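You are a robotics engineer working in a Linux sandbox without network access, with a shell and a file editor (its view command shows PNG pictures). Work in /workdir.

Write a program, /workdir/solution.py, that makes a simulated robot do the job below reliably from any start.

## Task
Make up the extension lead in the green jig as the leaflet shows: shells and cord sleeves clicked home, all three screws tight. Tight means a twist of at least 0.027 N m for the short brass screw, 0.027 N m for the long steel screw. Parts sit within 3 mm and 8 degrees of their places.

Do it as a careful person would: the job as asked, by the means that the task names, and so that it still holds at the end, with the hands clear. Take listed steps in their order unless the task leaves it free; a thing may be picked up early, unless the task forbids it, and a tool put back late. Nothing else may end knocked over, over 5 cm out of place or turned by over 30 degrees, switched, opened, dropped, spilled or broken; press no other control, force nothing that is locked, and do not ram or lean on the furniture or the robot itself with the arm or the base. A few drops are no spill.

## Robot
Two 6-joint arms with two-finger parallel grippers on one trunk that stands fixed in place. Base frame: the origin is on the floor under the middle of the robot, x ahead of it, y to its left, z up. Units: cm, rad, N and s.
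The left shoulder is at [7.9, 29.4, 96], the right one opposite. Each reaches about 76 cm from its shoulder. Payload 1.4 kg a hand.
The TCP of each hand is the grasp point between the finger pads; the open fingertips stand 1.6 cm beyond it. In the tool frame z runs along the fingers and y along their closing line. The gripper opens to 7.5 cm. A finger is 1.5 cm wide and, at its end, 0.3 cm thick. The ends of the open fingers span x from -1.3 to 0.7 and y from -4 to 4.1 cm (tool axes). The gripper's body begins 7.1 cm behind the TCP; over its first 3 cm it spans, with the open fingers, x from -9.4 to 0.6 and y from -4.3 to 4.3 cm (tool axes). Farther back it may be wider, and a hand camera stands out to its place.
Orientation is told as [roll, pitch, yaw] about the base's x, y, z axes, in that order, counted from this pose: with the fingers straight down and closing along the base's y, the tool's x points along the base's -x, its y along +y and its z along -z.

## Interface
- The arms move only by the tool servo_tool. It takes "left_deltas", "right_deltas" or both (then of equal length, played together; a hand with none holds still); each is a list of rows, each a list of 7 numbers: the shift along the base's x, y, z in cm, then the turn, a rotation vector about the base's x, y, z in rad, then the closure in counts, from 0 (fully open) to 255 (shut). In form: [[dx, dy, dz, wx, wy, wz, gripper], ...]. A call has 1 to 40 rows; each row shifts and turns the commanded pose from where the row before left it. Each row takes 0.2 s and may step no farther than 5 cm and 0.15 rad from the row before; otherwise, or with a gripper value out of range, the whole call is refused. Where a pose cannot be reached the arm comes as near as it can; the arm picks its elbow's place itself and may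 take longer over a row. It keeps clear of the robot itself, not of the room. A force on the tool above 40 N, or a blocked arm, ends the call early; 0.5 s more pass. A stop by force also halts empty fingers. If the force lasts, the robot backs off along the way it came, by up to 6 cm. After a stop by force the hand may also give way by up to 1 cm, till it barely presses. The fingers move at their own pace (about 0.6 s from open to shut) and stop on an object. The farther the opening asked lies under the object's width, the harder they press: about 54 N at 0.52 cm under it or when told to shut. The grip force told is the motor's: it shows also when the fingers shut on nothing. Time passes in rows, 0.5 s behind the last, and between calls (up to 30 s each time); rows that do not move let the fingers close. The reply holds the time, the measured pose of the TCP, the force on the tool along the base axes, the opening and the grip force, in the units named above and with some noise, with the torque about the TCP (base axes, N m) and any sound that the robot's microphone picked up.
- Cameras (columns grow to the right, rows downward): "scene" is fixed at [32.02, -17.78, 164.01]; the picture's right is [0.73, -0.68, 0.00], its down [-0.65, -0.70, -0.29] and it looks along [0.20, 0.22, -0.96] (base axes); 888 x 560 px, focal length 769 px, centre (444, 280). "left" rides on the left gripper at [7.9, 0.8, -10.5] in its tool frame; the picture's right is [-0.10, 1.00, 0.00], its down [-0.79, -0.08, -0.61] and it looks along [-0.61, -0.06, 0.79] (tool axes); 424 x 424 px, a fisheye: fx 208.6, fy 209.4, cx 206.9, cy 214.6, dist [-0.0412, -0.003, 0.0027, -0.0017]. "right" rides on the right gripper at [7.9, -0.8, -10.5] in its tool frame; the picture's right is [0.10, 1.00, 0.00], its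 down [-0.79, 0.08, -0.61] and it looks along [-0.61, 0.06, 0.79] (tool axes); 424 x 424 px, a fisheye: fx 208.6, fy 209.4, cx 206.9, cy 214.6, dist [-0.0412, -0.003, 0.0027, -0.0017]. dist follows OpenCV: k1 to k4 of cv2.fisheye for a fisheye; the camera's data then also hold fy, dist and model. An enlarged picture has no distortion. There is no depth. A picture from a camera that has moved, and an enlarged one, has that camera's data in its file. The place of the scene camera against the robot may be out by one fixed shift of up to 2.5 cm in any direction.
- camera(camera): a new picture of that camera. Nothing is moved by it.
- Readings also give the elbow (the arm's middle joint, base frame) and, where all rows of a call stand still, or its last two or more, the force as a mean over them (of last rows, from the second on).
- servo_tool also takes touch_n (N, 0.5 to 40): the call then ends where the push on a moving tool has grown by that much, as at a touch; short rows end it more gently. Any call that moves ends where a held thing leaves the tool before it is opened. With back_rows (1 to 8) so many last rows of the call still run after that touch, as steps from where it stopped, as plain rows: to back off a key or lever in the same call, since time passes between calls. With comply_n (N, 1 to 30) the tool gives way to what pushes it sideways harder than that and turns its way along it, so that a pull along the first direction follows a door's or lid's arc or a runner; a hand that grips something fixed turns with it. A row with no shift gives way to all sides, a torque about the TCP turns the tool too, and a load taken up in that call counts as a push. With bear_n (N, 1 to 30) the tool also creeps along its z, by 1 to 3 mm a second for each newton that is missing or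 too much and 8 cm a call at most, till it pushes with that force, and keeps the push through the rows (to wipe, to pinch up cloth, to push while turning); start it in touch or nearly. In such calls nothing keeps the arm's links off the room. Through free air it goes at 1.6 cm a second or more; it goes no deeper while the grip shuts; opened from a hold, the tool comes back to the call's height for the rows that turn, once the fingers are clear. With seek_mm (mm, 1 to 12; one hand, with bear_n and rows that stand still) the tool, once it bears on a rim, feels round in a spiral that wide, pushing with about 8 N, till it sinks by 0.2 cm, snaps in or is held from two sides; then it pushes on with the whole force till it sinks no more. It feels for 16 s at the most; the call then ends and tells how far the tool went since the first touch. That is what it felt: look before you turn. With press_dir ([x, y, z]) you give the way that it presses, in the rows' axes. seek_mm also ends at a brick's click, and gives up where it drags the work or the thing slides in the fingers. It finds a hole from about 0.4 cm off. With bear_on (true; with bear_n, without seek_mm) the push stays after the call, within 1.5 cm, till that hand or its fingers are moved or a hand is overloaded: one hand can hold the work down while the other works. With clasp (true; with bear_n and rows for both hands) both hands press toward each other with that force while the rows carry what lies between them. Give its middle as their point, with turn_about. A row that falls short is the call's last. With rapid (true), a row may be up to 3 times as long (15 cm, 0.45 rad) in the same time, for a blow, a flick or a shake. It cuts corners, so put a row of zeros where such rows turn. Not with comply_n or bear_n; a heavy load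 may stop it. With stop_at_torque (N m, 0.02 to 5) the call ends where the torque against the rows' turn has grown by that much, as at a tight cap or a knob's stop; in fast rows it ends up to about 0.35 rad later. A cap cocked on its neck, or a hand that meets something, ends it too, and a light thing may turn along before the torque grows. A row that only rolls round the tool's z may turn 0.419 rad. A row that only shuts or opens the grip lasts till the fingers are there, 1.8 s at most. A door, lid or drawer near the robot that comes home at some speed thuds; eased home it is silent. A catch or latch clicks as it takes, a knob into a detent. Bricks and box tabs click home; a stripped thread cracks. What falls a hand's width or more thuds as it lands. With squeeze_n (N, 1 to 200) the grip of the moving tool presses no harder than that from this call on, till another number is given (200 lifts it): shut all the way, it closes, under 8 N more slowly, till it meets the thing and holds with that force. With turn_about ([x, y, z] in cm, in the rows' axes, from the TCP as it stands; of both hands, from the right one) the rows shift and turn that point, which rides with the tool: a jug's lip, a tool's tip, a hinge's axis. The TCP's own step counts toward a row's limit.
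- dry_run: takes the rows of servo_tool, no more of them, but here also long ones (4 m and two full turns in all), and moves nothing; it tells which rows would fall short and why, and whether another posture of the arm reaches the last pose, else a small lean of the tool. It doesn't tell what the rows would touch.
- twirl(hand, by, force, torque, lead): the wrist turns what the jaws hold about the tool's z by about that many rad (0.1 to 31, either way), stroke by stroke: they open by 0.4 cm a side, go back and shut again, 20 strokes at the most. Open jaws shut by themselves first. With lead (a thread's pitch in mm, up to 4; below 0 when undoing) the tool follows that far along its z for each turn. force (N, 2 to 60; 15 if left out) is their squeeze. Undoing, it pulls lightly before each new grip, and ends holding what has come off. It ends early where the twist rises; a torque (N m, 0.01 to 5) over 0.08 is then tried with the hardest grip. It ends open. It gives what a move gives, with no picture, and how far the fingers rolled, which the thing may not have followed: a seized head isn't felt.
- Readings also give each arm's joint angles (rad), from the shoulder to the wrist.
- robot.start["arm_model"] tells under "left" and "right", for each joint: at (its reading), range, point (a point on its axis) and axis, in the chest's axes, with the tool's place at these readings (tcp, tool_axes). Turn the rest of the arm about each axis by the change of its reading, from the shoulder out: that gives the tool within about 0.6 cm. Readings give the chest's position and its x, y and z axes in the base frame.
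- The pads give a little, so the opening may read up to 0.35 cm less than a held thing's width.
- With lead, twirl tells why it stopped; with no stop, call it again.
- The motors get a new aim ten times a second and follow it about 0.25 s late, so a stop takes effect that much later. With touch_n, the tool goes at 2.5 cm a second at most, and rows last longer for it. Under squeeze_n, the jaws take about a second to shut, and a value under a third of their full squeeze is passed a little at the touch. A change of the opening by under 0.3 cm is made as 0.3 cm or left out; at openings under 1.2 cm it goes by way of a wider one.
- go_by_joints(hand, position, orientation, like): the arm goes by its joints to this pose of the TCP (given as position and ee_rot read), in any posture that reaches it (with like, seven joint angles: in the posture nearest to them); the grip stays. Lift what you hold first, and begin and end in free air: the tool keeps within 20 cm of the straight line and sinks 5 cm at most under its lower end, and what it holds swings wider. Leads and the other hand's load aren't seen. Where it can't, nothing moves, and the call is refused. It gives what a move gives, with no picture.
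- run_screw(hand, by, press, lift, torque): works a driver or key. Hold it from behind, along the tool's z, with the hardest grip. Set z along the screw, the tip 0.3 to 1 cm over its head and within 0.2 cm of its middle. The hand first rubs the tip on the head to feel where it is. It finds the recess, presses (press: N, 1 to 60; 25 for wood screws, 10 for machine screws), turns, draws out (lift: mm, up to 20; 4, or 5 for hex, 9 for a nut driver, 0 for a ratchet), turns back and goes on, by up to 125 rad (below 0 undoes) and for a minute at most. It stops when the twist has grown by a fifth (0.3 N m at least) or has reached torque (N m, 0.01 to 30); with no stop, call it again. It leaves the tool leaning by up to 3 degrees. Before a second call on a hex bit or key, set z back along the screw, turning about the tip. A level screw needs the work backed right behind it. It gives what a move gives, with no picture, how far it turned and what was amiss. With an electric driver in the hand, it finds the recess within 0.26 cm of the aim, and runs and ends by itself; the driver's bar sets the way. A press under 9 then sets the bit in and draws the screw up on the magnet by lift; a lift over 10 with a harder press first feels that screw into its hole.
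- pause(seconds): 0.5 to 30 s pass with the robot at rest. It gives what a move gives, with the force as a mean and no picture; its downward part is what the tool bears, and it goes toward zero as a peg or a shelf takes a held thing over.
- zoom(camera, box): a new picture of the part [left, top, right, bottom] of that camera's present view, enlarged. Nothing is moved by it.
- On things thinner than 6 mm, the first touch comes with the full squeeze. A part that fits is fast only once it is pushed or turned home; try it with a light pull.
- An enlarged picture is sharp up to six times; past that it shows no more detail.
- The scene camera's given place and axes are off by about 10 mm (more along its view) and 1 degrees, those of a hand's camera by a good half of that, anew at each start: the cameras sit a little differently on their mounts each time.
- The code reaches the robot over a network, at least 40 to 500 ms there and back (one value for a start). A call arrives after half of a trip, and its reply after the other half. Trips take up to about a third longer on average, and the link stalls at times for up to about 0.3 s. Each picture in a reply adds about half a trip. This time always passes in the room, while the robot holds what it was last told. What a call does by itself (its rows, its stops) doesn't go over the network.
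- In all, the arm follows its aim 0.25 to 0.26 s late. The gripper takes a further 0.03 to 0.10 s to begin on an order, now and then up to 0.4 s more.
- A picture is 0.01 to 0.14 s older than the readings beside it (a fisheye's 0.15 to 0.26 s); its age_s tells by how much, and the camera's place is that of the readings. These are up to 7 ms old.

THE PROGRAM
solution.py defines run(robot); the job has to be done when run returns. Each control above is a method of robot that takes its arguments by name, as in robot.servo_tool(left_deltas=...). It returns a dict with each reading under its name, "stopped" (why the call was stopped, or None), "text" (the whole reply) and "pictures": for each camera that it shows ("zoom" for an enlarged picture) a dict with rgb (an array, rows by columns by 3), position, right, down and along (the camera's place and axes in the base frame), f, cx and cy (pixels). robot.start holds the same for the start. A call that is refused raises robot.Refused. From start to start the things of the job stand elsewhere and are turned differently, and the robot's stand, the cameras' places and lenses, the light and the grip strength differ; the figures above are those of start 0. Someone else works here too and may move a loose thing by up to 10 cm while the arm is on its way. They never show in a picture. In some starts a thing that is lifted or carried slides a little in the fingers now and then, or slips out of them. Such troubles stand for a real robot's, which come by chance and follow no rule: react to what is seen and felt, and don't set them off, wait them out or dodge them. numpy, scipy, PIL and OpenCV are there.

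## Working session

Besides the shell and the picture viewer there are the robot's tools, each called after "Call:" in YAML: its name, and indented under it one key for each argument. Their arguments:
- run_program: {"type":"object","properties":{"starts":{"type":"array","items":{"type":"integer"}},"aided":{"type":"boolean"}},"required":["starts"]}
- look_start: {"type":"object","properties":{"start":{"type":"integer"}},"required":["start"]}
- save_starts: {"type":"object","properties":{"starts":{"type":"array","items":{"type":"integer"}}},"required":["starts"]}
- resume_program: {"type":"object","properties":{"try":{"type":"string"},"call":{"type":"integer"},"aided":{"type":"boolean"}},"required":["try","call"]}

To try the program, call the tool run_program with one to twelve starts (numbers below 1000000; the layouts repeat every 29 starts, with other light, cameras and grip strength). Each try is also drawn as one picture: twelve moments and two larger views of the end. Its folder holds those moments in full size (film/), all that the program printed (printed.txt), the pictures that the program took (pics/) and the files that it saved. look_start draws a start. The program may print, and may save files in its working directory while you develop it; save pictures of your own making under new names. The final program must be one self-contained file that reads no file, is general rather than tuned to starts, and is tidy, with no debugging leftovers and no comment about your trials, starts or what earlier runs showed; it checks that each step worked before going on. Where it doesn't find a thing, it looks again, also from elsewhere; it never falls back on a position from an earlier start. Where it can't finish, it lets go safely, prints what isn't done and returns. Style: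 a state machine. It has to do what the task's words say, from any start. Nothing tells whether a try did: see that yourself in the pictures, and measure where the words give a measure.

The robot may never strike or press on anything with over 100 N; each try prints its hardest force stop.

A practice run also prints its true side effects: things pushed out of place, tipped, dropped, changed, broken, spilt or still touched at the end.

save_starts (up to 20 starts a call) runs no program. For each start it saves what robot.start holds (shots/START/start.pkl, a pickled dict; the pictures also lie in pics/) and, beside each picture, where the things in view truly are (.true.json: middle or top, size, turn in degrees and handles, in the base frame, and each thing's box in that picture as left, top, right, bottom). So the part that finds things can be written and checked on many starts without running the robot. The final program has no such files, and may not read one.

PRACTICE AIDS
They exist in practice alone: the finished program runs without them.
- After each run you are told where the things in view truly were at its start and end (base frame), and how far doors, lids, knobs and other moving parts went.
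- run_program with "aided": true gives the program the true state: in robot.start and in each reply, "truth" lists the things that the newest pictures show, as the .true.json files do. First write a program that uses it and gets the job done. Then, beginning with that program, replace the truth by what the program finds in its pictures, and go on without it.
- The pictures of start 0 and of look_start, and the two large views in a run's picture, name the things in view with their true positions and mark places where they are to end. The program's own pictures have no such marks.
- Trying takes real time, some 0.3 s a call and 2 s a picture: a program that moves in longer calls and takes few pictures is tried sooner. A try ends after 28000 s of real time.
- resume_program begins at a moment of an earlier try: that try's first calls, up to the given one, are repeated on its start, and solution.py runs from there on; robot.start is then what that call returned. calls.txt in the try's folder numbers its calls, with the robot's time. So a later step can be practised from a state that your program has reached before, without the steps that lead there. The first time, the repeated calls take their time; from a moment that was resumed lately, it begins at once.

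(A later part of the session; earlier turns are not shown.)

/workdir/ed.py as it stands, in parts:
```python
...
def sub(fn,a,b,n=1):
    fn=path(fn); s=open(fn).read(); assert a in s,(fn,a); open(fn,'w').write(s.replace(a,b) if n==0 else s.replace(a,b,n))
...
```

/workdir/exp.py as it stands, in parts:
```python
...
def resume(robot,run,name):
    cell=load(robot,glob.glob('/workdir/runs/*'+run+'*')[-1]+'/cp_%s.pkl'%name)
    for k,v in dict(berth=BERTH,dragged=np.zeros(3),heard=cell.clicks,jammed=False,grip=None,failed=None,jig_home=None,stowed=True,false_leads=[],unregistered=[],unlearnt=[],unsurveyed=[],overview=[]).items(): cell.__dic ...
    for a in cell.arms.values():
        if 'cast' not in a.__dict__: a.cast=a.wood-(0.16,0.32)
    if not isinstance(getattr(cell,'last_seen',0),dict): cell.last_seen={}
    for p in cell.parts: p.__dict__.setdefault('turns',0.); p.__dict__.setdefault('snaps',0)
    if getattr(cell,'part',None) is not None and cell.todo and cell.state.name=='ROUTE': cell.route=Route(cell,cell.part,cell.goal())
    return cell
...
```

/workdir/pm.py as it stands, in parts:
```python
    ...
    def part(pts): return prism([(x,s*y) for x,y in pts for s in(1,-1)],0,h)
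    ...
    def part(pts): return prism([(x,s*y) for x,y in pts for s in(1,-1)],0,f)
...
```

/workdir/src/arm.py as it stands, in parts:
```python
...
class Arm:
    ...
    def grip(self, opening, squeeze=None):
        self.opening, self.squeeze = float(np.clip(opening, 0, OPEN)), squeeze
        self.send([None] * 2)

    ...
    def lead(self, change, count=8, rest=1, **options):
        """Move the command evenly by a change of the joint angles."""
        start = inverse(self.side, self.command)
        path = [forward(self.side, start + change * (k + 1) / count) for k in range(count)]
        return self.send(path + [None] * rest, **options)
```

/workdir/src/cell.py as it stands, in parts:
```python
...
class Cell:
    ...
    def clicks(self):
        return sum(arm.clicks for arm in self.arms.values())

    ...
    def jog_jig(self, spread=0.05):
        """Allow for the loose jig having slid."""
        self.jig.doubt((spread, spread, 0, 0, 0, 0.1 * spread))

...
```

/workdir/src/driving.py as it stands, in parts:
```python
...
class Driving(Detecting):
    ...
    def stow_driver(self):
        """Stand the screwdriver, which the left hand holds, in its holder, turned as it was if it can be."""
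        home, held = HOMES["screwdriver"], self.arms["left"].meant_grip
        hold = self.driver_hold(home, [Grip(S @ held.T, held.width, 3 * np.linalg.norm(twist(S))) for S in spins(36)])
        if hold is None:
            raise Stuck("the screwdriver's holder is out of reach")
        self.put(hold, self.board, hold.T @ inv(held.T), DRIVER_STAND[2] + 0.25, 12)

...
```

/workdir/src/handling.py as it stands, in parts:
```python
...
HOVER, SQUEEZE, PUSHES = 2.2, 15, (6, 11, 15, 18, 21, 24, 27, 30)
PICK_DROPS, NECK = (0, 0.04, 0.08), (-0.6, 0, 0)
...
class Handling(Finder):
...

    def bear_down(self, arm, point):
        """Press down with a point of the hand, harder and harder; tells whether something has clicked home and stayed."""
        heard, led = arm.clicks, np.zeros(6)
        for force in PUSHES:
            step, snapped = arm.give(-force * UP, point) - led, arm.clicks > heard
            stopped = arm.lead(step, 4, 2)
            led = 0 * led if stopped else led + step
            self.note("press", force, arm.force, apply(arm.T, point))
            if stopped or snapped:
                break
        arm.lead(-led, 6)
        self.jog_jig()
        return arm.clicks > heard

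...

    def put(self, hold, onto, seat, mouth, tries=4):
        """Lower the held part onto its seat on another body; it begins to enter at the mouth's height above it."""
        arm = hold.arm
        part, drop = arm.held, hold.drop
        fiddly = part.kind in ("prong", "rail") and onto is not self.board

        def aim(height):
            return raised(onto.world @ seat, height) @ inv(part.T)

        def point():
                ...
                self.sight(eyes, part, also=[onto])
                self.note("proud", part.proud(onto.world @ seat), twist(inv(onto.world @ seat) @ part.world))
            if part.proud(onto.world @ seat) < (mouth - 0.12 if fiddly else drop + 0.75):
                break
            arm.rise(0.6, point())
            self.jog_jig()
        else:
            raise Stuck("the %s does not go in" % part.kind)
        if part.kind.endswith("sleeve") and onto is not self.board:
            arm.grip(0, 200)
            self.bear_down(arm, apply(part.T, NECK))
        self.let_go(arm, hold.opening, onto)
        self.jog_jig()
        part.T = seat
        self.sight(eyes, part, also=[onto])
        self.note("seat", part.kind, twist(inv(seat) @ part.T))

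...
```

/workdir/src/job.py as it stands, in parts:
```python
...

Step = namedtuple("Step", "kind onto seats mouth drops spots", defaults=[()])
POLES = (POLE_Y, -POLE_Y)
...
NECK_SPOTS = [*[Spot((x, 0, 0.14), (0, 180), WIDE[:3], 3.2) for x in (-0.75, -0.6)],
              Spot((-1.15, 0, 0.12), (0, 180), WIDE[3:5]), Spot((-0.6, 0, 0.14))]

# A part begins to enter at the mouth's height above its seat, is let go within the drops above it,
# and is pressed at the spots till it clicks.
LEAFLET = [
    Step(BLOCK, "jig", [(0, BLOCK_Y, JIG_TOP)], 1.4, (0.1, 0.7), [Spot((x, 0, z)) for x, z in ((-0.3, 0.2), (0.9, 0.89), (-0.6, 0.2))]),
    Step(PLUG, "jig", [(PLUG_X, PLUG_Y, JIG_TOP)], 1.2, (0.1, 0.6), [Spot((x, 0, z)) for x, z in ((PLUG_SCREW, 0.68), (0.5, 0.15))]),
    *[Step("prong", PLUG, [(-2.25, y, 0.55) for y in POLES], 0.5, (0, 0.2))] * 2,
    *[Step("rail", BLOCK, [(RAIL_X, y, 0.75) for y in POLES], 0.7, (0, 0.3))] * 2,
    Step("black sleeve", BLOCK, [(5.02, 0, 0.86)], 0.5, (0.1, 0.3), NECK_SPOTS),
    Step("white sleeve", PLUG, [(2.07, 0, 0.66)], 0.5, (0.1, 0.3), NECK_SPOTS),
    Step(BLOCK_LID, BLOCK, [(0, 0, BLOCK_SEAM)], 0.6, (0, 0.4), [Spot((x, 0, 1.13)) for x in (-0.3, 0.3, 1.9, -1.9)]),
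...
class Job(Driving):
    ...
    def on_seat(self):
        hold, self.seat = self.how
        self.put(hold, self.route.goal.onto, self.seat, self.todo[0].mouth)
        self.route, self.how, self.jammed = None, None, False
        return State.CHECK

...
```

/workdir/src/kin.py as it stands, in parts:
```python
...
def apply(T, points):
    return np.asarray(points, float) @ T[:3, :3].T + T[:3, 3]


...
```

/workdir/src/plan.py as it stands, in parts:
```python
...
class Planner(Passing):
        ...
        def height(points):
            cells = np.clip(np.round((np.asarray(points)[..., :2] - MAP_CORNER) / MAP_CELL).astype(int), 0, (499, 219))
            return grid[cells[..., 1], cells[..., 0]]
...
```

View /workdir/pics/a.png

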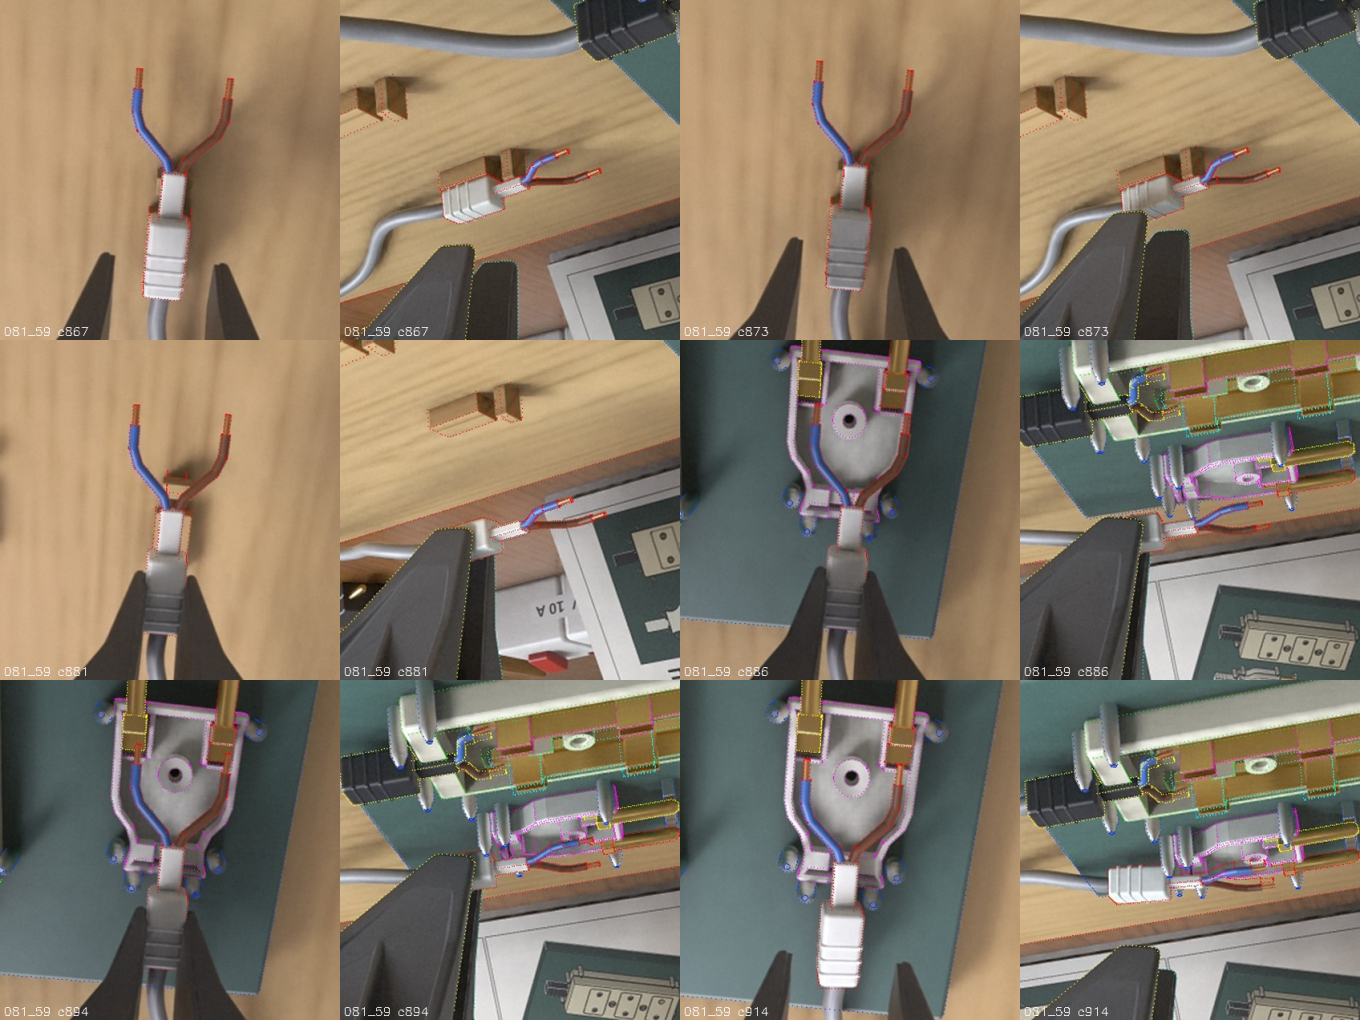

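```bash
cd /workdir; cat > /tmp/e.py <<'EOF'
from ed import *
sub('handling.py','''    def bear_down(self, arm, point):''','''    def bear_down(self, arm, point, most=PUSHES[-1]):''')
sub('handling.py','''            if stopped or snapped:
                break
        arm.lead(-led, 6)
        self.jog_jig()
        return''','''            if stopped or snapped or force >= most:
                break
        arm.lead(-led, 6)
        self.jog_jig()
        return''')
sub('handling.py','''        if part.kind.endswith("sleeve") and onto is not self.board:
            arm.grip(0, 200)
            self.bear_down(arm, apply(part.T, NECK))
''','''        if push:
            arm.grip(0, 200)
            self.bear_down(arm, apply(part.T, NECK), push)
''')
sub('handling.py','''    def put(self, hold, onto, seat, mouth, tries=4):
        """Lower the held part onto its seat on another body; it begins to enter at the mouth's height above it."""''','''    def put(self, hold, onto, seat, mouth, push=0, tries=4):
        """Lower the held part onto its seat on another body, and push it so hard; it begins to enter at the mouth's height."""''')
sub('driving.py','DRIVER_STAND[2] + 0.25, 12)','DRIVER_STAND[2] + 0.25, tries=12)')
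sub('job.py','''"kind onto seats mouth drops spots", defaults=[()])''','''"kind onto seats mouth drops spots push", defaults=[(), 0])''')
sub('job.py','''(0.1, 0.3), NECK_SPOTS),
    Step("white''','''(0.1, 0.3), NECK_SPOTS, 21),
    Step("white''')
sub('job.py','''self.seat, self.todo[0].mouth)''','''self.seat, self.todo[0].mouth, self.todo[0].push)''')
sub('job.py','''# A part begins to enter at the mouth's height above its seat, is let go within the drops above it,
# and is pressed at the spots till it clicks.''','''# A part begins to enter at the mouth's height above its seat, is pushed so hard while it is still held,
# is let go within the drops above the seat, and is pressed at the spots till it clicks.''')
sub('./exp.py','''    if getattr(cell,'part',None) is not None and cell.todo''','''    if cell.todo: cell.todo=list(LEAFLET[-len(cell.todo):])
    if getattr(cell,'part',None) is not None and cell.todo''')
EOF
python3 /tmp/e.py; ./rs.sh 080_start59 831 'LIMIT[:]=[700,"cream upper shell"]'
```

```text
(no output)
```

Call:
resume_program:
  try: "080_start59"
  call: 831
  aided: true

```text
start 59: the program ran to its end; ended at 2516 s after 443 calls; force stops 0; side effects: none; picture: runs/082_start59/film.png
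truly, at the start (base frame, cm): brass prong middle [49.4, 12.2, 73.3], turned 104.0 degrees; brass contact rail middle [48.8, 18.5, 74.3], turned -90.0 degrees; brass prong middle [45.7, 12.9, 73.3], turned -6.0 degrees; brass contact rail middle [54.1, 24.3, 73.5], turned 20.0 degrees; cream lower shell middle [61.0, 18.5, 74.0], turned -90.0 degrees; white upper shell middle [54.6, 9.5, 74.0], turned -90.0 degrees; cream upper shell middle [57.1, 34.3, 73.1], turned 90.0 degrees; white cord sleeve middle [57.0, -16.1, 74.0], turned -90.0 degrees; black cord sleeve middle [51.2, -16.6, 74.0], turned -90.0 degrees; long steel screw middle [50.0, 36.2, 72.2], turned -16.0 degrees; long steel screw middle [46.2, 32.0, 72.2], turned 13.0 degrees; green jig middle [53.8, -2.0, 74.4], turned -90.0 degrees; lead work board middle [53.8, -5.0, 74.6], turned -90.0 degrees; yellow flat screwdriver middle [60.1, 26.8, 79.7], turned -90.0 degrees; short grey cord middle [53.8, -29.6, 73.3]
truly, at the end (base frame, cm): brass prong middle [56.1, -2.8, 75.0], turned -92.0 degrees; brass contact rail middle [48.4, -1.9, 75.2], turned -92.0 degrees; brass prong middle [54.2, -2.6, 75.0], turned -92.0 degrees; brass contact rail middle [50.3, -1.9, 75.2], turned -93.0 degrees; white lower shell middle [55.0, -4.9, 74.8], turned -93.0 degrees; cream lower shell middle [49.4, -2.4, 74.9], turned -93.0 degrees; white upper shell middle [54.6, 9.5, 74.0], turned -90.0 degrees; cream upper shell middle [57.1, 34.3, 73.1], turned 90.0 degrees; white cord sleeve middle [55.0, -6.3, 75.2], turned -90.0 degrees; black cord sleeve middle [49.1, -7.2, 75.3], turned -93.0 degrees; short brass screw middle [48.9, 24.6, 73.2], turned -44.0 degrees; long steel screw middle [50.0, 36.2, 72.2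], turned -16.0 degrees; long steel screw middle [46.2, 32.0, 72.2], turned 13.0 degrees; green jig middle [51.9, -2.5, 74.4], turned -93.0 degrees; lead work board middle [53.8, -5.0, 74.6], turned -90.0 degrees; short grey cord middle [52.3, -20.4, 73.6]
```

```bash
cd /workdir; cat runs/082_start59/log.txt | sed -E 's/ +/ /g; s/\[ /[/g' | grep -v -E "look|spotter|route|step|== (ROUTE|SEAT|PICK|CHECK)" | cut -c1-150 | head -70
```

```text
[831 1751s] PUT right tilt=[12. -1.] x=[-1. 0.1] open=1.98 cost=0.03 gT=[1.35 0. 1.49] w=0.88 drop=0.10 [5.02 0. 0.86 0. 0. 0. ]
[854 1789s] put (array([0.023, 0.045, -0.047]), array([0.002, -0.004, 0.003])) [0.004 -1.797 -0.223]
[856 1792s] press 6 [0.132 -2.149 6.274] [4.907 -4.922 2.177]
[857 1794s] press 11 [0.216 -0.536 10.845] [4.901 -5.047 2.048]
[858 1796s] press 15 [-0.172 -0.432 14.425] [4.977 -5.081 1.837]
[859 1798s] press 18 [-1.318 0.114 15.406] [4.99 -5.132 1.644]
[860 1800s] press 21 [-0.104 0.427 18.517] [5.048 -5.179 1.373]
[865 1806s] seat black sleeve [-0.058 0.127 0.205 0.069 0.054 0.167]
[865 1806s] TRUE [5.2 -4.7 2.5 7. 6. ] est [5.24 -4.5 2.48]
[865 1806s] check black sleeve [-0.058 0.127 0.205 0.069 0.054 0.167] 0.237
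[865 1806s] == PRESS black sleeve real 50 cpu 9
[876 1824s] press 6 [0.426 0.13 6.524] [4.71 -4.663 2.419]
[877 1826s] press 11 [0.608 -0.749 12.125] [4.801 -4.804 2.294]
[878 1828s] press 15 [0.576 -0.448 16.159] [4.789 -4.87 2.226]
[879 1830s] press 18 [0.259 -1.338 17.716] [4.845 -4.939 2.128]
[880 1832s] press 21 [0.651 -0.617 20.918] [4.897 -5.121 1.971]
[881 1834s] press 24 [0.587 -1.171 23.701] [4.909 -5.209 1.849]
[882 1836s] press 27 [0.196 -0.457 25.758] [4.999 -5.308 1.646]
[883 1838s] press 30 [0.194 0.046 27.904] [5.074 -5.485 1.316]
[886 1842s] pressed (-0.75, 0, 0.14) [-0.061 0.154 0.233 0.079 0.036 0.192]
[898 1860s] press 6 [-0.229 0.164 7.131] [5.029 -4.643 2.423]
[899 1862s] press 11 [0.455 -1.56 12.455] [5.1 -4.817 2.299]
[900 1864s] press 15 [0.462 -1.268 14.768] [5.056 -4.932 2.214]
[901 1866s] press 18 [0.704 -2.319 18.247] [5.239 -4.868 2.143]
[902 1867s] press 21 [0.307 -0.332 20.929] [5.217 -5.151 1.943]
[903 1869s] press 24 [0.345 -0.66 23.256] [5.274 -5.172 1.876]
[904 1871s] press 27 [0.18 -0.572 25.886] [5.248 -5.38 1.578]
[905 1873s] press 30 [0.069 -0.799 28.063] [5.353 -5.475 1.336]
[909 1879s] pressed (-0.6, 0, 0.14) [-0.04 0.182 0.143 0.075 0.048 0.206]
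[926 1916s] press 6 [1.306 -0.482 11.902] [4.242 -4.71 2.485]
[927 1918s] press 11 [1.617 -2.237 15.723] [4.311 -4.757 2.346]
[928 1920s] press 15 [0.84 -0.866 20.516] [4.337 -4.768 2.278]
[929 1922s] press 18 [0.785 -0.929 23.255] [4.38 -4.85 2.218]
[930 1924s] press 21 [0.742 -0.497 25.57 ] [4.471 -5.046 2.018]
[931 1926s] press 24 [0.758 -0.217 28.084] [4.53 -5.166 1.78 ]
[932 1928s] press 27 [1.204 -1.75 29.208] [4.606 -5.334 1.472]
[933 1929s] STOPPED stopped in row 5 (right hand): the arm was blocked (hand on something outside); the commanded pose is now the measured one
[933 1929s] press 30 [0.495 0.191 0.805] [4.137 -4.626 2.635]
[937 1936s] pressed (-1.15, 0, 0.12) [-0.092 0.149 0.195 0.084 0.027 0.211]
[952 1958s] press 6 [0.768 -1.801 10.043] [4.759 -4.769 2.443]
[953 1960s] press 11 [0.064 -0.824 15.952] [4.835 -4.803 2.366]
[954 1962s] press 15 [0.396 -0.913 19.203] [4.835 -4.814 2.296]
[955 1964s] press 18 [-0.002 0.579 22.259] [4.824 -4.906 2.247]
[956 1966s] press 21 [-0.045 0.31 24.656] [4.882 -5.085 2.069]
[957 1968s] press 24 [0.694 -1.68 27.186] [4.912 -5.114 1.99 ]
[958 1970s] press 27 [0.478 -1.051 28.062] [5.032 -5.305 1.533]
[959 1972s] STOPPED stopped in row 5 (right hand): the arm was blocked (hand on something outside); the commanded pose is now the measured one
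[959 1972s] press 30 [-0.704 0.192 0.599] [4.85 -4.814 2.671]
[963 1978s] pressed (-0.6, 0, 0.14) [-0.126 0.156 0.131 0.082 0.03 0.22 ]
[963 1978s] trouble the black sleeve does not click
[963 1978s] == RECOVER black sleeve real 162 cpu 19
[975 2004s] closeups #19
[975 2004s] examined #20 l 0.54/0.46/0.37 u2=1 black_sleeve:0.46/2590(71) | b:0.03,0.03,0.02,1.2,0.8,-0.2 [70, 66]
[975 2004s] found black sleeve 23.358 1.0 [5.336 -4.622 2.424 0.077 0.046 0.157]
[975 2004s] PICK right tilt=[-14. -5.] x=[1. 0.2] open=1.98 cost=0.27 gT=[1.35 0. 1.51] w=0.88 drop=0.00 [5.34 -4.62 2.42 4.4 2.66 8.99]
[996 2047s] shut [-0.098 -0.056 -0.088 0.001 -0.001 -0.002] 0.84 0.88 16.9
[1000 2052s] PUT right tilt=[-12. 1.] x=[1. -0.1] open=1.98 cost=0.12 gT=[1.35 0. 1.51] w=0.88 drop=0.10 [5.02 0. 0.86 0. 0. 0. ]
[1012 2071s] put (array([0.077, -0.052, -0.157]), array([-0.003, -0.004, 0. ])) [-1.208 3.091 0.632]
[1014 2074s] press 6 [-1.313 1.987 5.758] [4.813 -4.702 2.286]
[1015 2076s] press 11 [-0.722 0.488 9.763] [4.858 -4.789 2.197]
[1016 2078s] press 15 [-1.625 1.259 12.048] [4.835 -4.892 2.031]
[1017 2080s] press 18 [-1.348 0.546 14.711] [4.868 -4.992 1.78 ]
[1018 2082s] press 21 [-0.596 0.937 17.95 ] [4.85 -5.029 1.607]
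[1023 2088s] seat black sleeve [0.177 -0.026 0.105 -0.012 0.046 0.184]
[1023 2088s] TRUE [5.5 -4.8 2.4 8. 15. ] est [5.41 -4.81 2.39]
[1023 2088s] check black sleeve [0.177 -0.026 0.105 -0.012 0.046 0.184] 0.109
[1023 2088s] == PRESS black sleeve real 243 cpu 39
[1035 2111s] press 6 [-0.001 -0.032 7.57 ] [4.486 -4.66 2.356]
[1036 2113s] press 11 [-0.508 0.258 12.411] [4.53 -4.692 2.292]
[1037 2115s] press 15 [-0.827 0.827 15.747] [4.497 -4.767 2.189]
```

```bash
cd /workdir; cat runs/082_start59/log.txt | sed -E 's/ +/ /g; s/\[ /[/g' | awk '{n=substr($1,2)+0} n>=1037' | grep -v -E "look|spotter|route|step|== (ROUTE|SEAT|PICK|CHECK)|press (6|18|24|27) |closeups|examined|check " | cut -c1-130 | head -70
```

```text
[1037 2115s] press 15 [-0.827 0.827 15.747] [4.497 -4.767 2.189]
[1039 2119s] press 21 [-0.817 0.53 21.264] [4.579 -4.766 2.096]
[1042 2125s] press 30 [-1.083 0.827 29.637] [4.638 -5.063 1.683]
[1046 2131s] pressed (-0.75, 0, 0.14) [0.135 0.077 0.145 0.013 -0.128 0.162]
[1053 2143s] trouble the black sleeve has been moved
[1053 2143s] == RECOVER black sleeve real 276 cpu 45
[1067 2172s] found black sleeve 18.648 1.0 [5.768 -4.608 2.164 -0.033 0.185 0.16 ]
[1067 2172s] PICK right tilt=[11. -1.] x=[-1. -0.2] open=1.98 cost=0.07 gT=[1.15 0. 1.43] w=0.88 drop=0.00 [5.77 -4.61 2.16 -1.91 
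[1090 2218s] shut [-0.057 0.022 0.216 -0.002 0.001 -0.002] 0.81 0.88 38.0
[1094 2223s] PUT right tilt=[1. -1.] x=[-1. 0.1] open=1.98 cost=0.22 gT=[1.21 -0.01 1.18] w=0.88 drop=0.10 [5.02 0. 0.86 0. 0. 0. 
[1116 2253s] put (array([0.042, 0.05 , -0.023]), array([-0., 0., 0.])) [0.308 -1.186 -1.112]
[1119 2258s] press 11 [-0.303 -0.009 12.389] [4.923 -4.786 2.073]
[1120 2260s] SOUND heard: snap
[1120 2260s] press 15 [0.011 -0.663 15.303] [5.037 -4.948 1.9 ]
[1126 2268s] seat black sleeve [-0.019 -0.008 -0.013 0.01 -0.017 -0.012]
[1126 2268s] TRUE [5.2 -4.7 2.3 -3. 0. ] est [5.27 -4.53 2.26]
[1126 2268s] == PRESS black sleeve real 356 cpu 62
[1126 2268s] == NEXT white sleeve real 356 cpu 62
[1126 2268s] TRUE [5.2 -4.7 2.3 -3. 0. ] est [5.27 -4.53 2.26]
[1126 2268s] PICK right tilt=[12. 0.] x=[-1. 0.] open=1.98 cost=0.30 gT=[1.35 0. 1.49] w=0.88 drop=0.00 [14.8 3.2 1.05 0. 0. 0. ]
[1141 2291s] shut [-0.052 -0.047 -0.004 0. 0.002 -0.002] 0.84 0.88 13.4
[1144 2294s] PUT right tilt=[12. -0.] x=[-1. 0.1] open=1.98 cost=0.21 gT=[1.35 0. 1.49] w=0.88 drop=0.10 [2.07 0. 0.66 0. 0. 0. ]
[1181 2344s] put (array([-0.051, -0.068, -0.733]), array([0.001, -0.003, 0. ])) [0.08 -1.054 4.087]
[1186 2350s] seat white sleeve [0.232 0.03 -0.062 0.017 0.031 -0.052]
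[1186 2350s] TRUE [4.9 1.1 2.2 -3. 7. ] est [4.52 1.31 2.03]
[1186 2350s] == PRESS white sleeve real 418 cpu 70
[1194 2365s] trouble the white sleeve has been moved
[1194 2365s] == RECOVER white sleeve real 426 cpu 74
[1208 2396s] found white sleeve 43.319 1.0 [5.491 1.083 2.061 -0.01 0.117 -0.041]
[1208 2396s] PICK right tilt=[31. -1.] x=[-0.9 0. ] open=1.98 cost=0.11 gT=[1.37 0. 1.47] w=0.88 drop=0.00 [5.49 1.08 2.06 -0.57 6
[1222 2431s] shut [-0.056 -0.09 0.011 0.003 0.003 0.002] 0.81 0.88 35.3
[1226 2435s] PUT right tilt=[24. -0.] x=[-0.9 0. ] open=1.98 cost=0.28 gT=[1.37 0. 1.47] w=0.88 drop=0.20 [2.07 0. 0.66 0. 0. 0. ]
[1246 2472s] put (array([0.118, 0.059, -0.027]), array([0.003, 0.002, -0.002])) [1.598 -4.416 1.352]
[1251 2477s] seat white sleeve [-0.036 -0.01 0.227 -0.069 -0.002 0.055]
[1251 2477s] TRUE [4.2 1.1 2.4 0. 5. ] est [4.2 1.15 2.31]
[1251 2477s] == PRESS white sleeve real 500 cpu 94
[1268 2503s] press 11 [0.759 -2.681 13.471] [4.277 1.013 2.063]
[1269 2505s] press 15 [0.577 -2.383 17.504] [4.234 0.857 1.961]
[1270 2507s] SOUND heard: snap
[1271 2509s] press 21 [0.512 1.106 23.039] [4.352 0.597 1.585]
[1274 2516s] == NEXT cream upper shell real 524 cpu 96
[1274 2516s] TRUE [4.3 1.2 2.2 0. 0. ] est [4.23 1.21 2.08]
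[1274 2516s] ENOUGH
```

```bash
cd /workdir; sed -n 1,250p src/cell.py
```

```text
from grips import *

# ---------------------------------------------------------------- the work place as the robot knows it

HOMES = {
    "cream lower shell": shift(-20.5, 7.2, 0.6), "white lower shell": shift(-11.5, 7.0, 0.6),
    "white upper shell": shift(-11.5, 0.8, 0.6), "black sleeve": shift(14.8, -2.6, 1.05),
    "white sleeve": shift(14.8, 3.2, 1.05), "screwdriver": shift(*DRIVER_STAND[:2], 0.0),
}
ROOM = Solid([], plain=[box(-70, 60, -30, 12.5, -8, TABLE_Z), box(-70, 60, 12.5, 40, -8, 11)])
ROOM.outline = ROOM.outline[np.abs(ROOM.outline[:, 1] - 12.5) < 0.01]
JIG_SLAB = Solid([], plain=[box(-7.5, 7.5, -6.2, 6.2, 0, JIG_CLEAR)])
BERTH = 3.5


class Part(Body):
    def __init__(self, kind, T):
        super().__init__(T, SOLIDS[kind])
        self.kind, self.turns = kind, 0.0

    def face_up(self):
        """Turn a screw about its own axis, which changes nothing, till its x points upward."""
        if self.kind.endswith("screw"):
            back = pose(rz(-np.arctan2(self.world[2, 1], self.world[2, 0])))
            self.T, self.cov = self.T @ inv(back), adjoint(back) @ self.cov @ adjoint(back).T

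    def proud(self, seat):
        """How far the highest corner of its underside stands over where it would in the seat (a pose on the board)."""
        underside = self.solid.corners[self.solid.corners[:, 2] < self.solid.low[2] + 0.05]
        return (apply(inv(seat) @ self.world, underside) - underside)[:, 2].max()


def cheapest(options, judge, limit=np.inf, patience=12):
    """Judge the (lower bound, item) options in their order, till none is likely to beat the best (cost, result) or the limit."""
    best, idle = (np.inf, None), 0
    for bound, item in sorted(options, key=lambda option: option[0]):
        if bound >= min(best[0], limit) - 0.15 or idle > patience:
            break
        result = judge(item)
        if result and result[0] < best[0]:
            best, idle = result, 0
        elif result and best[1] is not None:
            idle += 1
    return best


def gap(movers, things, reach=0.5):
    """The least distance, up to the reach, between solids at given poses and the things."""
    least = reach
    for thing in things:
        back, B = inv(thing.world), thing.solid
        for T, A in movers:
            T = back @ T
            middle, half = T[:3, :3] @ A.middle + T[:3, 3], np.abs(T[:3, :3]) @ (A.high - A.middle) + least
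            low, high = middle - half, middle + half
            if (low < B.high).all() and (high > B.low).all():
                least = B.nearest(apply(T, A.outline), least)
                least = A.nearest(apply(inv(T), B.outline[((B.outline > low) & (B.outline < high)).all(1)]), least)
                if least < 0:
                    return least
    return least


def jig_guess(shot):
    """The pose that the jig has if it is the largest green patch, level and facing the robot; or None."""
    red, yellow = np.moveaxis(chroma(shot.image) - shot.cast, 2, 0)
    mask = ((red < -0.16) & (np.abs(yellow) < 0.17) & (shot.image[..., 1] < 190)).astype(np.uint8)
    mask = cv2.morphologyEx(mask, cv2.MORPH_OPEN, np.ones((5, 5), np.uint8))
    outlines = cv2.findContours(mask, cv2.RETR_EXTERNAL, cv2.CHAIN_APPROX_NONE)[0]
    if not outlines:
        return None
    rays, eye = shot.rays(max(outlines, key=cv2.contourArea)[:, 0]), shot.camera.world[:3, 3]
    if len(rays) < 50 or rays[:, 2].max() > -0.05:
        return None
    middle, (a, b), angle = cv2.minAreaRect((100 * rays[:, :2] / -rays[:, 2:]).astype(np.float32))
    drop = 100 * (15.0 + 12.4) / (a + b)
    yaw = wrap(np.radians(angle + (90 if a < b else 0)) + np.pi / 2, np.pi) - np.pi / 2
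    return pose(rz(yaw), np.r_[eye[:2] + np.array(middle) * drop / 100, eye[2] - drop - JIG_TOP])


class Cell:
    """The arms and all known bodies; every pose is told in the board's frame."""

    def __init__(self, robot):
        self.robot = robot
        self.arms = {side: Arm(robot, side) for side in SIDES}
        self.board, self.jig = Part("board", np.eye(4)), Part("jig", np.eye(4))
        self.room, self.jig_slab = Body(np.eye(4), ROOM), Body(np.eye(4), JIG_SLAB, self.jig)
        self.parts, self.last_seen, self.false_leads, self.berth, self.dragged = [], {}, [], BERTH, np.zeros(3)

    def other(self, arm):
        return self.arms["left" if arm.side == "right" else "right"]

    @property
    def clicks(self):
        return sum(arm.clicks for arm in self.arms.values())

    @property
    def things(self):
        return [self.board, self.jig] + self.parts

    @property
    def screens(self):
        return self.things + [body for arm in self.arms.values() for body in [arm.hand] + arm.fingers]

    def obstacles(self, *but):
        """All that stands or lies about, but these."""
        carried = [arm.held for arm in self.arms.values()]
        return [b for b in self.things + [self.room, self.jig_slab] if b not in but and b not in carried]

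    def note(self, *what):
        """A hook for following the program's work."""

    # ---- looking

    def calibrate_camera(self, arm):
        """Find the camera's true place on the hand from its view of the fingers at three openings."""
        views = []
        for opening in (4.0, 1.2, OPEN):
            arm.grip(opening)
            shot = arm.picture(apply(arm.T, (0, 0, 0.3)), 3.0 + opening / 4)
            fingers = [Body(f.T, f.solid, arm.hand) for f in arm.fingers]
            views.append((shot, fingers, fingers))
        arm.camera.T = arm.told_mount
        arm.camera.doubt((0.4, 0.4, 0.8, 0.009, 0.009, 0.009), anew=True)
        fit = Fit(views, [arm.camera]).search(8).keep()
        self.note("camera", arm, fit)
        arm.cast = np.median(chroma(np.vstack([shot.image[silhouette(shot, fingers) > 0] for shot, fingers, _ in views])), axis=0)
        return fit.share() > 0.48

    def find_board(self, arm):
        """Find the jig and the board from where the arm is, and place the arm's base by them."""
        guess = jig_guess(arm.picture(apply(arm.camera.world, (0, -6, 20)), 15))
        if guess is not None:
            guess = jig_guess(arm.picture(guess[:3, 3], 14))
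        if guess is None:
            return False
        shot, seen, held = arm.picture(apply(guess, (-6, 0, 0)), 22), [self.board, self.jig], arm.T
        arm.hand.T = inv(guess) @ held
        arm.hand.doubt((1.0, 1.0, 1.5, 0.05, 0.05, 0.05), np.eye(4), anew=True)
        arm.hand.doubt((0, 0, 2.0, 0, 0, 0), arm.camera.world)
        fit = Fit([(shot, seen, seen + arm.fingers)], [arm.hand]).search(10)
        self.note("board", arm, fit)
        seen_at, base = arm.T, arm.T @ inv(held)
        found = fit.share() > 0.48 and base[2, 2] > 0.985
        if found:
            upright = rz(np.arctan2(base[1, 0], base[0, 0]))
            arm.base = pose(upright, -upright @ inv(base)[:3, 3])
            arm.P[:6, :6] = np.diag([3.0, 3.0, 3.0, 0.008, 0.008, 0.1]) ** 2
        arm.predict()
        if found:
            fit = Fit([(shot, seen, seen + arm.fingers)], [arm.hand])
            fit.set(np.linalg.solve(fit.roots[0], twist(inv(arm.T) @ seen_at)))
            fit.solve((2.5, 1.6, 1.0)).keep()
            arm.learn()
        return found

    def fit(self, shots, free=(), search=False):
        """Place the hands and the free bodies by the (arm, picture) pairs; with search, the first of those may be far off."""
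        known = [b for b in self.things if b in free or np.trace(b.cov) < 0.1]
        hands = [arm.hand for arm in self.arms.values()] + [shot.camera for _, shot in shots] + [self.jig] * (self.jig not in free)

        def views(but=()):
            return [(shot, [b for b in known + self.other(arm).fingers if not set(but) & set(b.line())], self.screens) for arm, shot in shots]

        fit = Fit(views(), list(free) + hands)
        if not search:
            fit.solve((6, 4, 2.5, 1.6, 1.0))
        if search or fit.share() < 0.48:
            fit.undo()
            Fit(views(free[:1]), list(free[1:]) + hands).search()
            for body in free[:1]:
                seen = [b for b in self.screens if body in b.line() and b.solid.points.size]
                Fit([(shot, seen, self.screens) for _, shot in shots], [body]).search()
            fit.adopt().solve((2.5, 1.6, 1.0))
        self.note("look", shots[0][0], fit)
        return fit

    def accept(self, fit):
        fit.keep()
        for arm in self.arms.values():
            arm.learn()

    def look(self, arm, point, radius, free=(), search=False):
        """Take a picture, and place the hand and the free bodies by it if it shows them well enough."""
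        for _ in range(2):
            fit = self.fit([(arm, arm.picture(point, radius))], free, search)
            if fit.share() > 0.42:
                self.accept(fit)
                return True
            fit.undo()
        return False

    def jog_jig(self, spread=0.05):
        """Allow for the loose jig having slid."""
        self.jig.doubt((spread, spread, 0, 0, 0, 0.1 * spread))

    def find_jig(self, arm):
        cov = self.jig.cov
        self.jog_jig(0.9)
        if not self.look(arm, self.jig.middle, 12, [self.jig], True):
            self.jig.cov = cov

    def calibrate_fingers(self, arm):
        """Let the other hand's camera see the fingertips over the jig, to tell how far ahead of their own camera they are."""
        point = np.array([-2.0, -2.6, 4.0])
        poses = [pose(rz(yaw) @ ry(-pitch) @ DOWN, point + (0, 0, TIP_Z)) for pitch in (0.1, 0.4, 0.7) for yaw in (1.57, 1.0, 2.1)]
        T = max(poses, key=lambda T: min(slack(arm.joints_for(T)), 0.2))
        arm.grip(2.5)
        self.go(arm, T)
        self.look(arm, point - (0, 0, 2), 7)
        if self.post_spotter(arm, point, T):
            jaw = Body(np.eye(4), None, arm.hand).doubt((0.03, 0.03, 0.2, 0, 0, 0), arm.camera.world)
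            for finger in arm.fingers:
                finger.parent = jaw
            fit = self.fit([(each, each.picture(point - (0, 0, 1), 5)) for each in (self.other(arm), arm)], [jaw], True)
            for finger in arm.fingers:
                finger.parent = arm.hand
            if min(fit.share(finger) for finger in arm.fingers) > 0.3:
                self.accept(fit)
                arm.move_fingers(jaw.T)
            else:
                fit.undo()

    # ---- moving about

    def lifted(self, arm, q, height):
        """A posture with the hand that much higher, drawn in toward the shoulder where it must be."""
        T = raised(forward(arm.side, q), height)
        inward = -rz(q[0])[:, 0]
        for pull in np.arange(0, 12, 0.5):
            higher = inverse(arm.side, shift(*pull * inward) @ T)
            if higher[2] > min(q[2], 0.6):
                return np.clip(higher, Q_LOW + 0.01, Q_HIGH - 0.01)
        return q

    def rooms(self, arm):
        """A function that tells a posture's room to the things round the hand, and to the other arm."""
        other = self.other(arm)
        things, there = self.obstacles() + other.bodies + [other.held] * (other.held is not None), other.balls(other.q)
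        return lambda q: np.array([gap(arm.solids(arm.pose_at(q), loaded=True), things, 1.5), apart(arm.balls(q), there)])

    def ways(self, arm, q):
        """Postures to pass on the way to one: ever higher over the board, then more and more round about."""
        levels, random = [arm.pose_at(end)[2, 3] for end in (arm.q, q)], np.random.default_rng(0)

        def over(height):
            return [self.lifted(arm, end, min(levels) + height - z) if min(levels) + height > z else end for end, z in zip((arm.q, q), levels)]

        yield from map(over, (0, 2, 4.5, 8, 13, 18))
```

```bash
cd /workdir; sed -n 1,54p src/grips.py; grep -h -E "check (black|white) sleeve" runs/07[1-9]*/log.txt runs/080_start62/log.txt | sed -E 's/ +/ /g' | cut -c1-110 | head -30
```

```text
from arm import *

# ---------------------------------------------------------------- ways to hold each part

FINGER_OUTLINE = np.array([(EDGE_X, -1.0), (EDGE_X, 1.46), (0.54, TIP_Z), (-0.45, TIP_Z), (-0.95, 1.08)])
PITCHES, STEEP = np.radians([0, -12, 12, -24, 24, -34, 34]), np.radians([-24, -32, -40, -46])
WIDE = np.radians([0, -12, 12, -24, 24, -36, 34, -48])


def pad_point(pitch, depth):
    """The middle of the finger's pad (tool axes) at that height over the finger's lowest corner."""
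    down, side = np.array([-np.sin(pitch), np.cos(pitch)]), np.array([np.cos(pitch), np.sin(pitch)])
    rim = np.vstack([np.linspace(a, b, 40) for a, b in zip(FINGER_OUTLINE[:-1], FINGER_OUTLINE[1:])])
    level = (rim @ down).max() - depth
    under = rim[rim @ down >= level] @ side
    x, z = level * down + (under.min() + under.max()) / 2 * side
    return np.array([x, 0, z])


def pinches(middles, half, across, downs, depth, cost=0.0, pitches=PITCHES, rolls=(0,), flips=(1, -1)):
    """Grips on a block-shaped place of a part; the fingers reach that deep past the face they come in by."""
    axes = {"x": np.eye(3)[0], "y": np.eye(3)[1], "z": np.eye(3)[2]}
    width = 2 * np.dot(half, axes[across])
    for middle, name, flip, roll, pitch in product(middles, downs.split(), flips, np.radians(rolls), pitches):
        y, z = flip * axes[across], axes[name[1]] * (1 if name[0] == "+" else -1)
        reach = max(depth, 0.3 + width / 2 * abs(np.sin(roll))) if roll else depth
        point = middle + z * (0.55 * reach - abs(np.dot(half, z)))
        R = np.c_[np.cross(y, z), y, z] @ rx(roll) @ ry(pitch)
        yield Grip(pose(R, point - R @ pad_point(pitch, 0.45 * reach)), width, cost + 1.5 * (pitch - 0.1) ** 2 + 9 * abs(roll))


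def shell_grips(xs, half, depth):
    middles = [(x, 0, half[2]) for x in xs]
    return [*pinches(middles, half, "y", "-z", depth, rolls=(0, -4, 4, -8, 8, -13, 13)), *pinches(middles, half, "y", "+z", depth, 0.5),
            *pinches(middles, half, "z", "-y +y", 0.9, 0.5)]


def screw_grips(shank, depth):
    head, half = [(0, 0, -0.13)], (0.27, 0.27, 0.13)
    return [*pinches(head, half, "y", "-z", depth, 0, WIDE, flips=(1,)), *pinches([(0, 0, -0.17)], half, "y", "-x", 0.46, 0, np.radians([-36, -42])),
            *pinches([(0, 0, -shank)], (0.145, 0.145, 0.4), "y", "-x", 0.26), *pinches(head, half, "y", "-x", 0.46, 0.5)]


def prong_grips():
    pin, block = [(x, 0, 0.15) for x in (-0.35, -0.6, -0.8)], [(x, 0, 0.0) for x in (1.0, 1.25)]
    grips = [*pinches(pin[:2], (0.6, 0.2, 0.2), "y", "-z +z", 0.34), *pinches(block, (0.35, 0.25, 0.35), "y", "-z +z", 0.52, 0.3),
             *pinches(block, (0.35, 0.25, 0.35), "z", "-y +y", 0.38, 0.3), *pinches(pin, (0.6, 0.2, 0.2), "z", "-y +y", 0.34, 0.4)]
    for grip in grips:
        pad = apply(grip.T, (0, 0, 1.4))[0]
        grip.cost += 0.25 * (pad < 0.3 and grip.T[0, 0] > 0) + 0.8 * max(0, -0.4 - pad, pad - 1.1)
    return grips


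def rail_grips():
[619 1254s] check black sleeve [-0.07 0.061 0.213 0.05 0.05 0.067]
[585 1178s] check black sleeve [-0.058 0.022 0.217 0.035 0.055 0.038]
[681 1339s] check white sleeve [-0.032 -0.071 0.225 -0.054 0.06 0.004]
[632 1347s] check black sleeve [-0.049 0.045 0.211 0.048 0.061 0.037]
[702 1475s] check white sleeve [-0.071 -0.029 0.242 -0.031 0.055 0.004]
[578 1217s] check black sleeve [-0.082 0. 0.229 0.03 0.06 0.057]
[684 1421s] check white sleeve [-0.031 0.007 0.231 -0.062 0.065 0.005]
[1193 2593s] check black sleeve [-0.068 0.013 0.244 0.027 0.074 0.038] 0.257
[1254 2686s] check white sleeve [-0.048 -0.03 0.249 -0.054 0.071 0.019] 0.272
```

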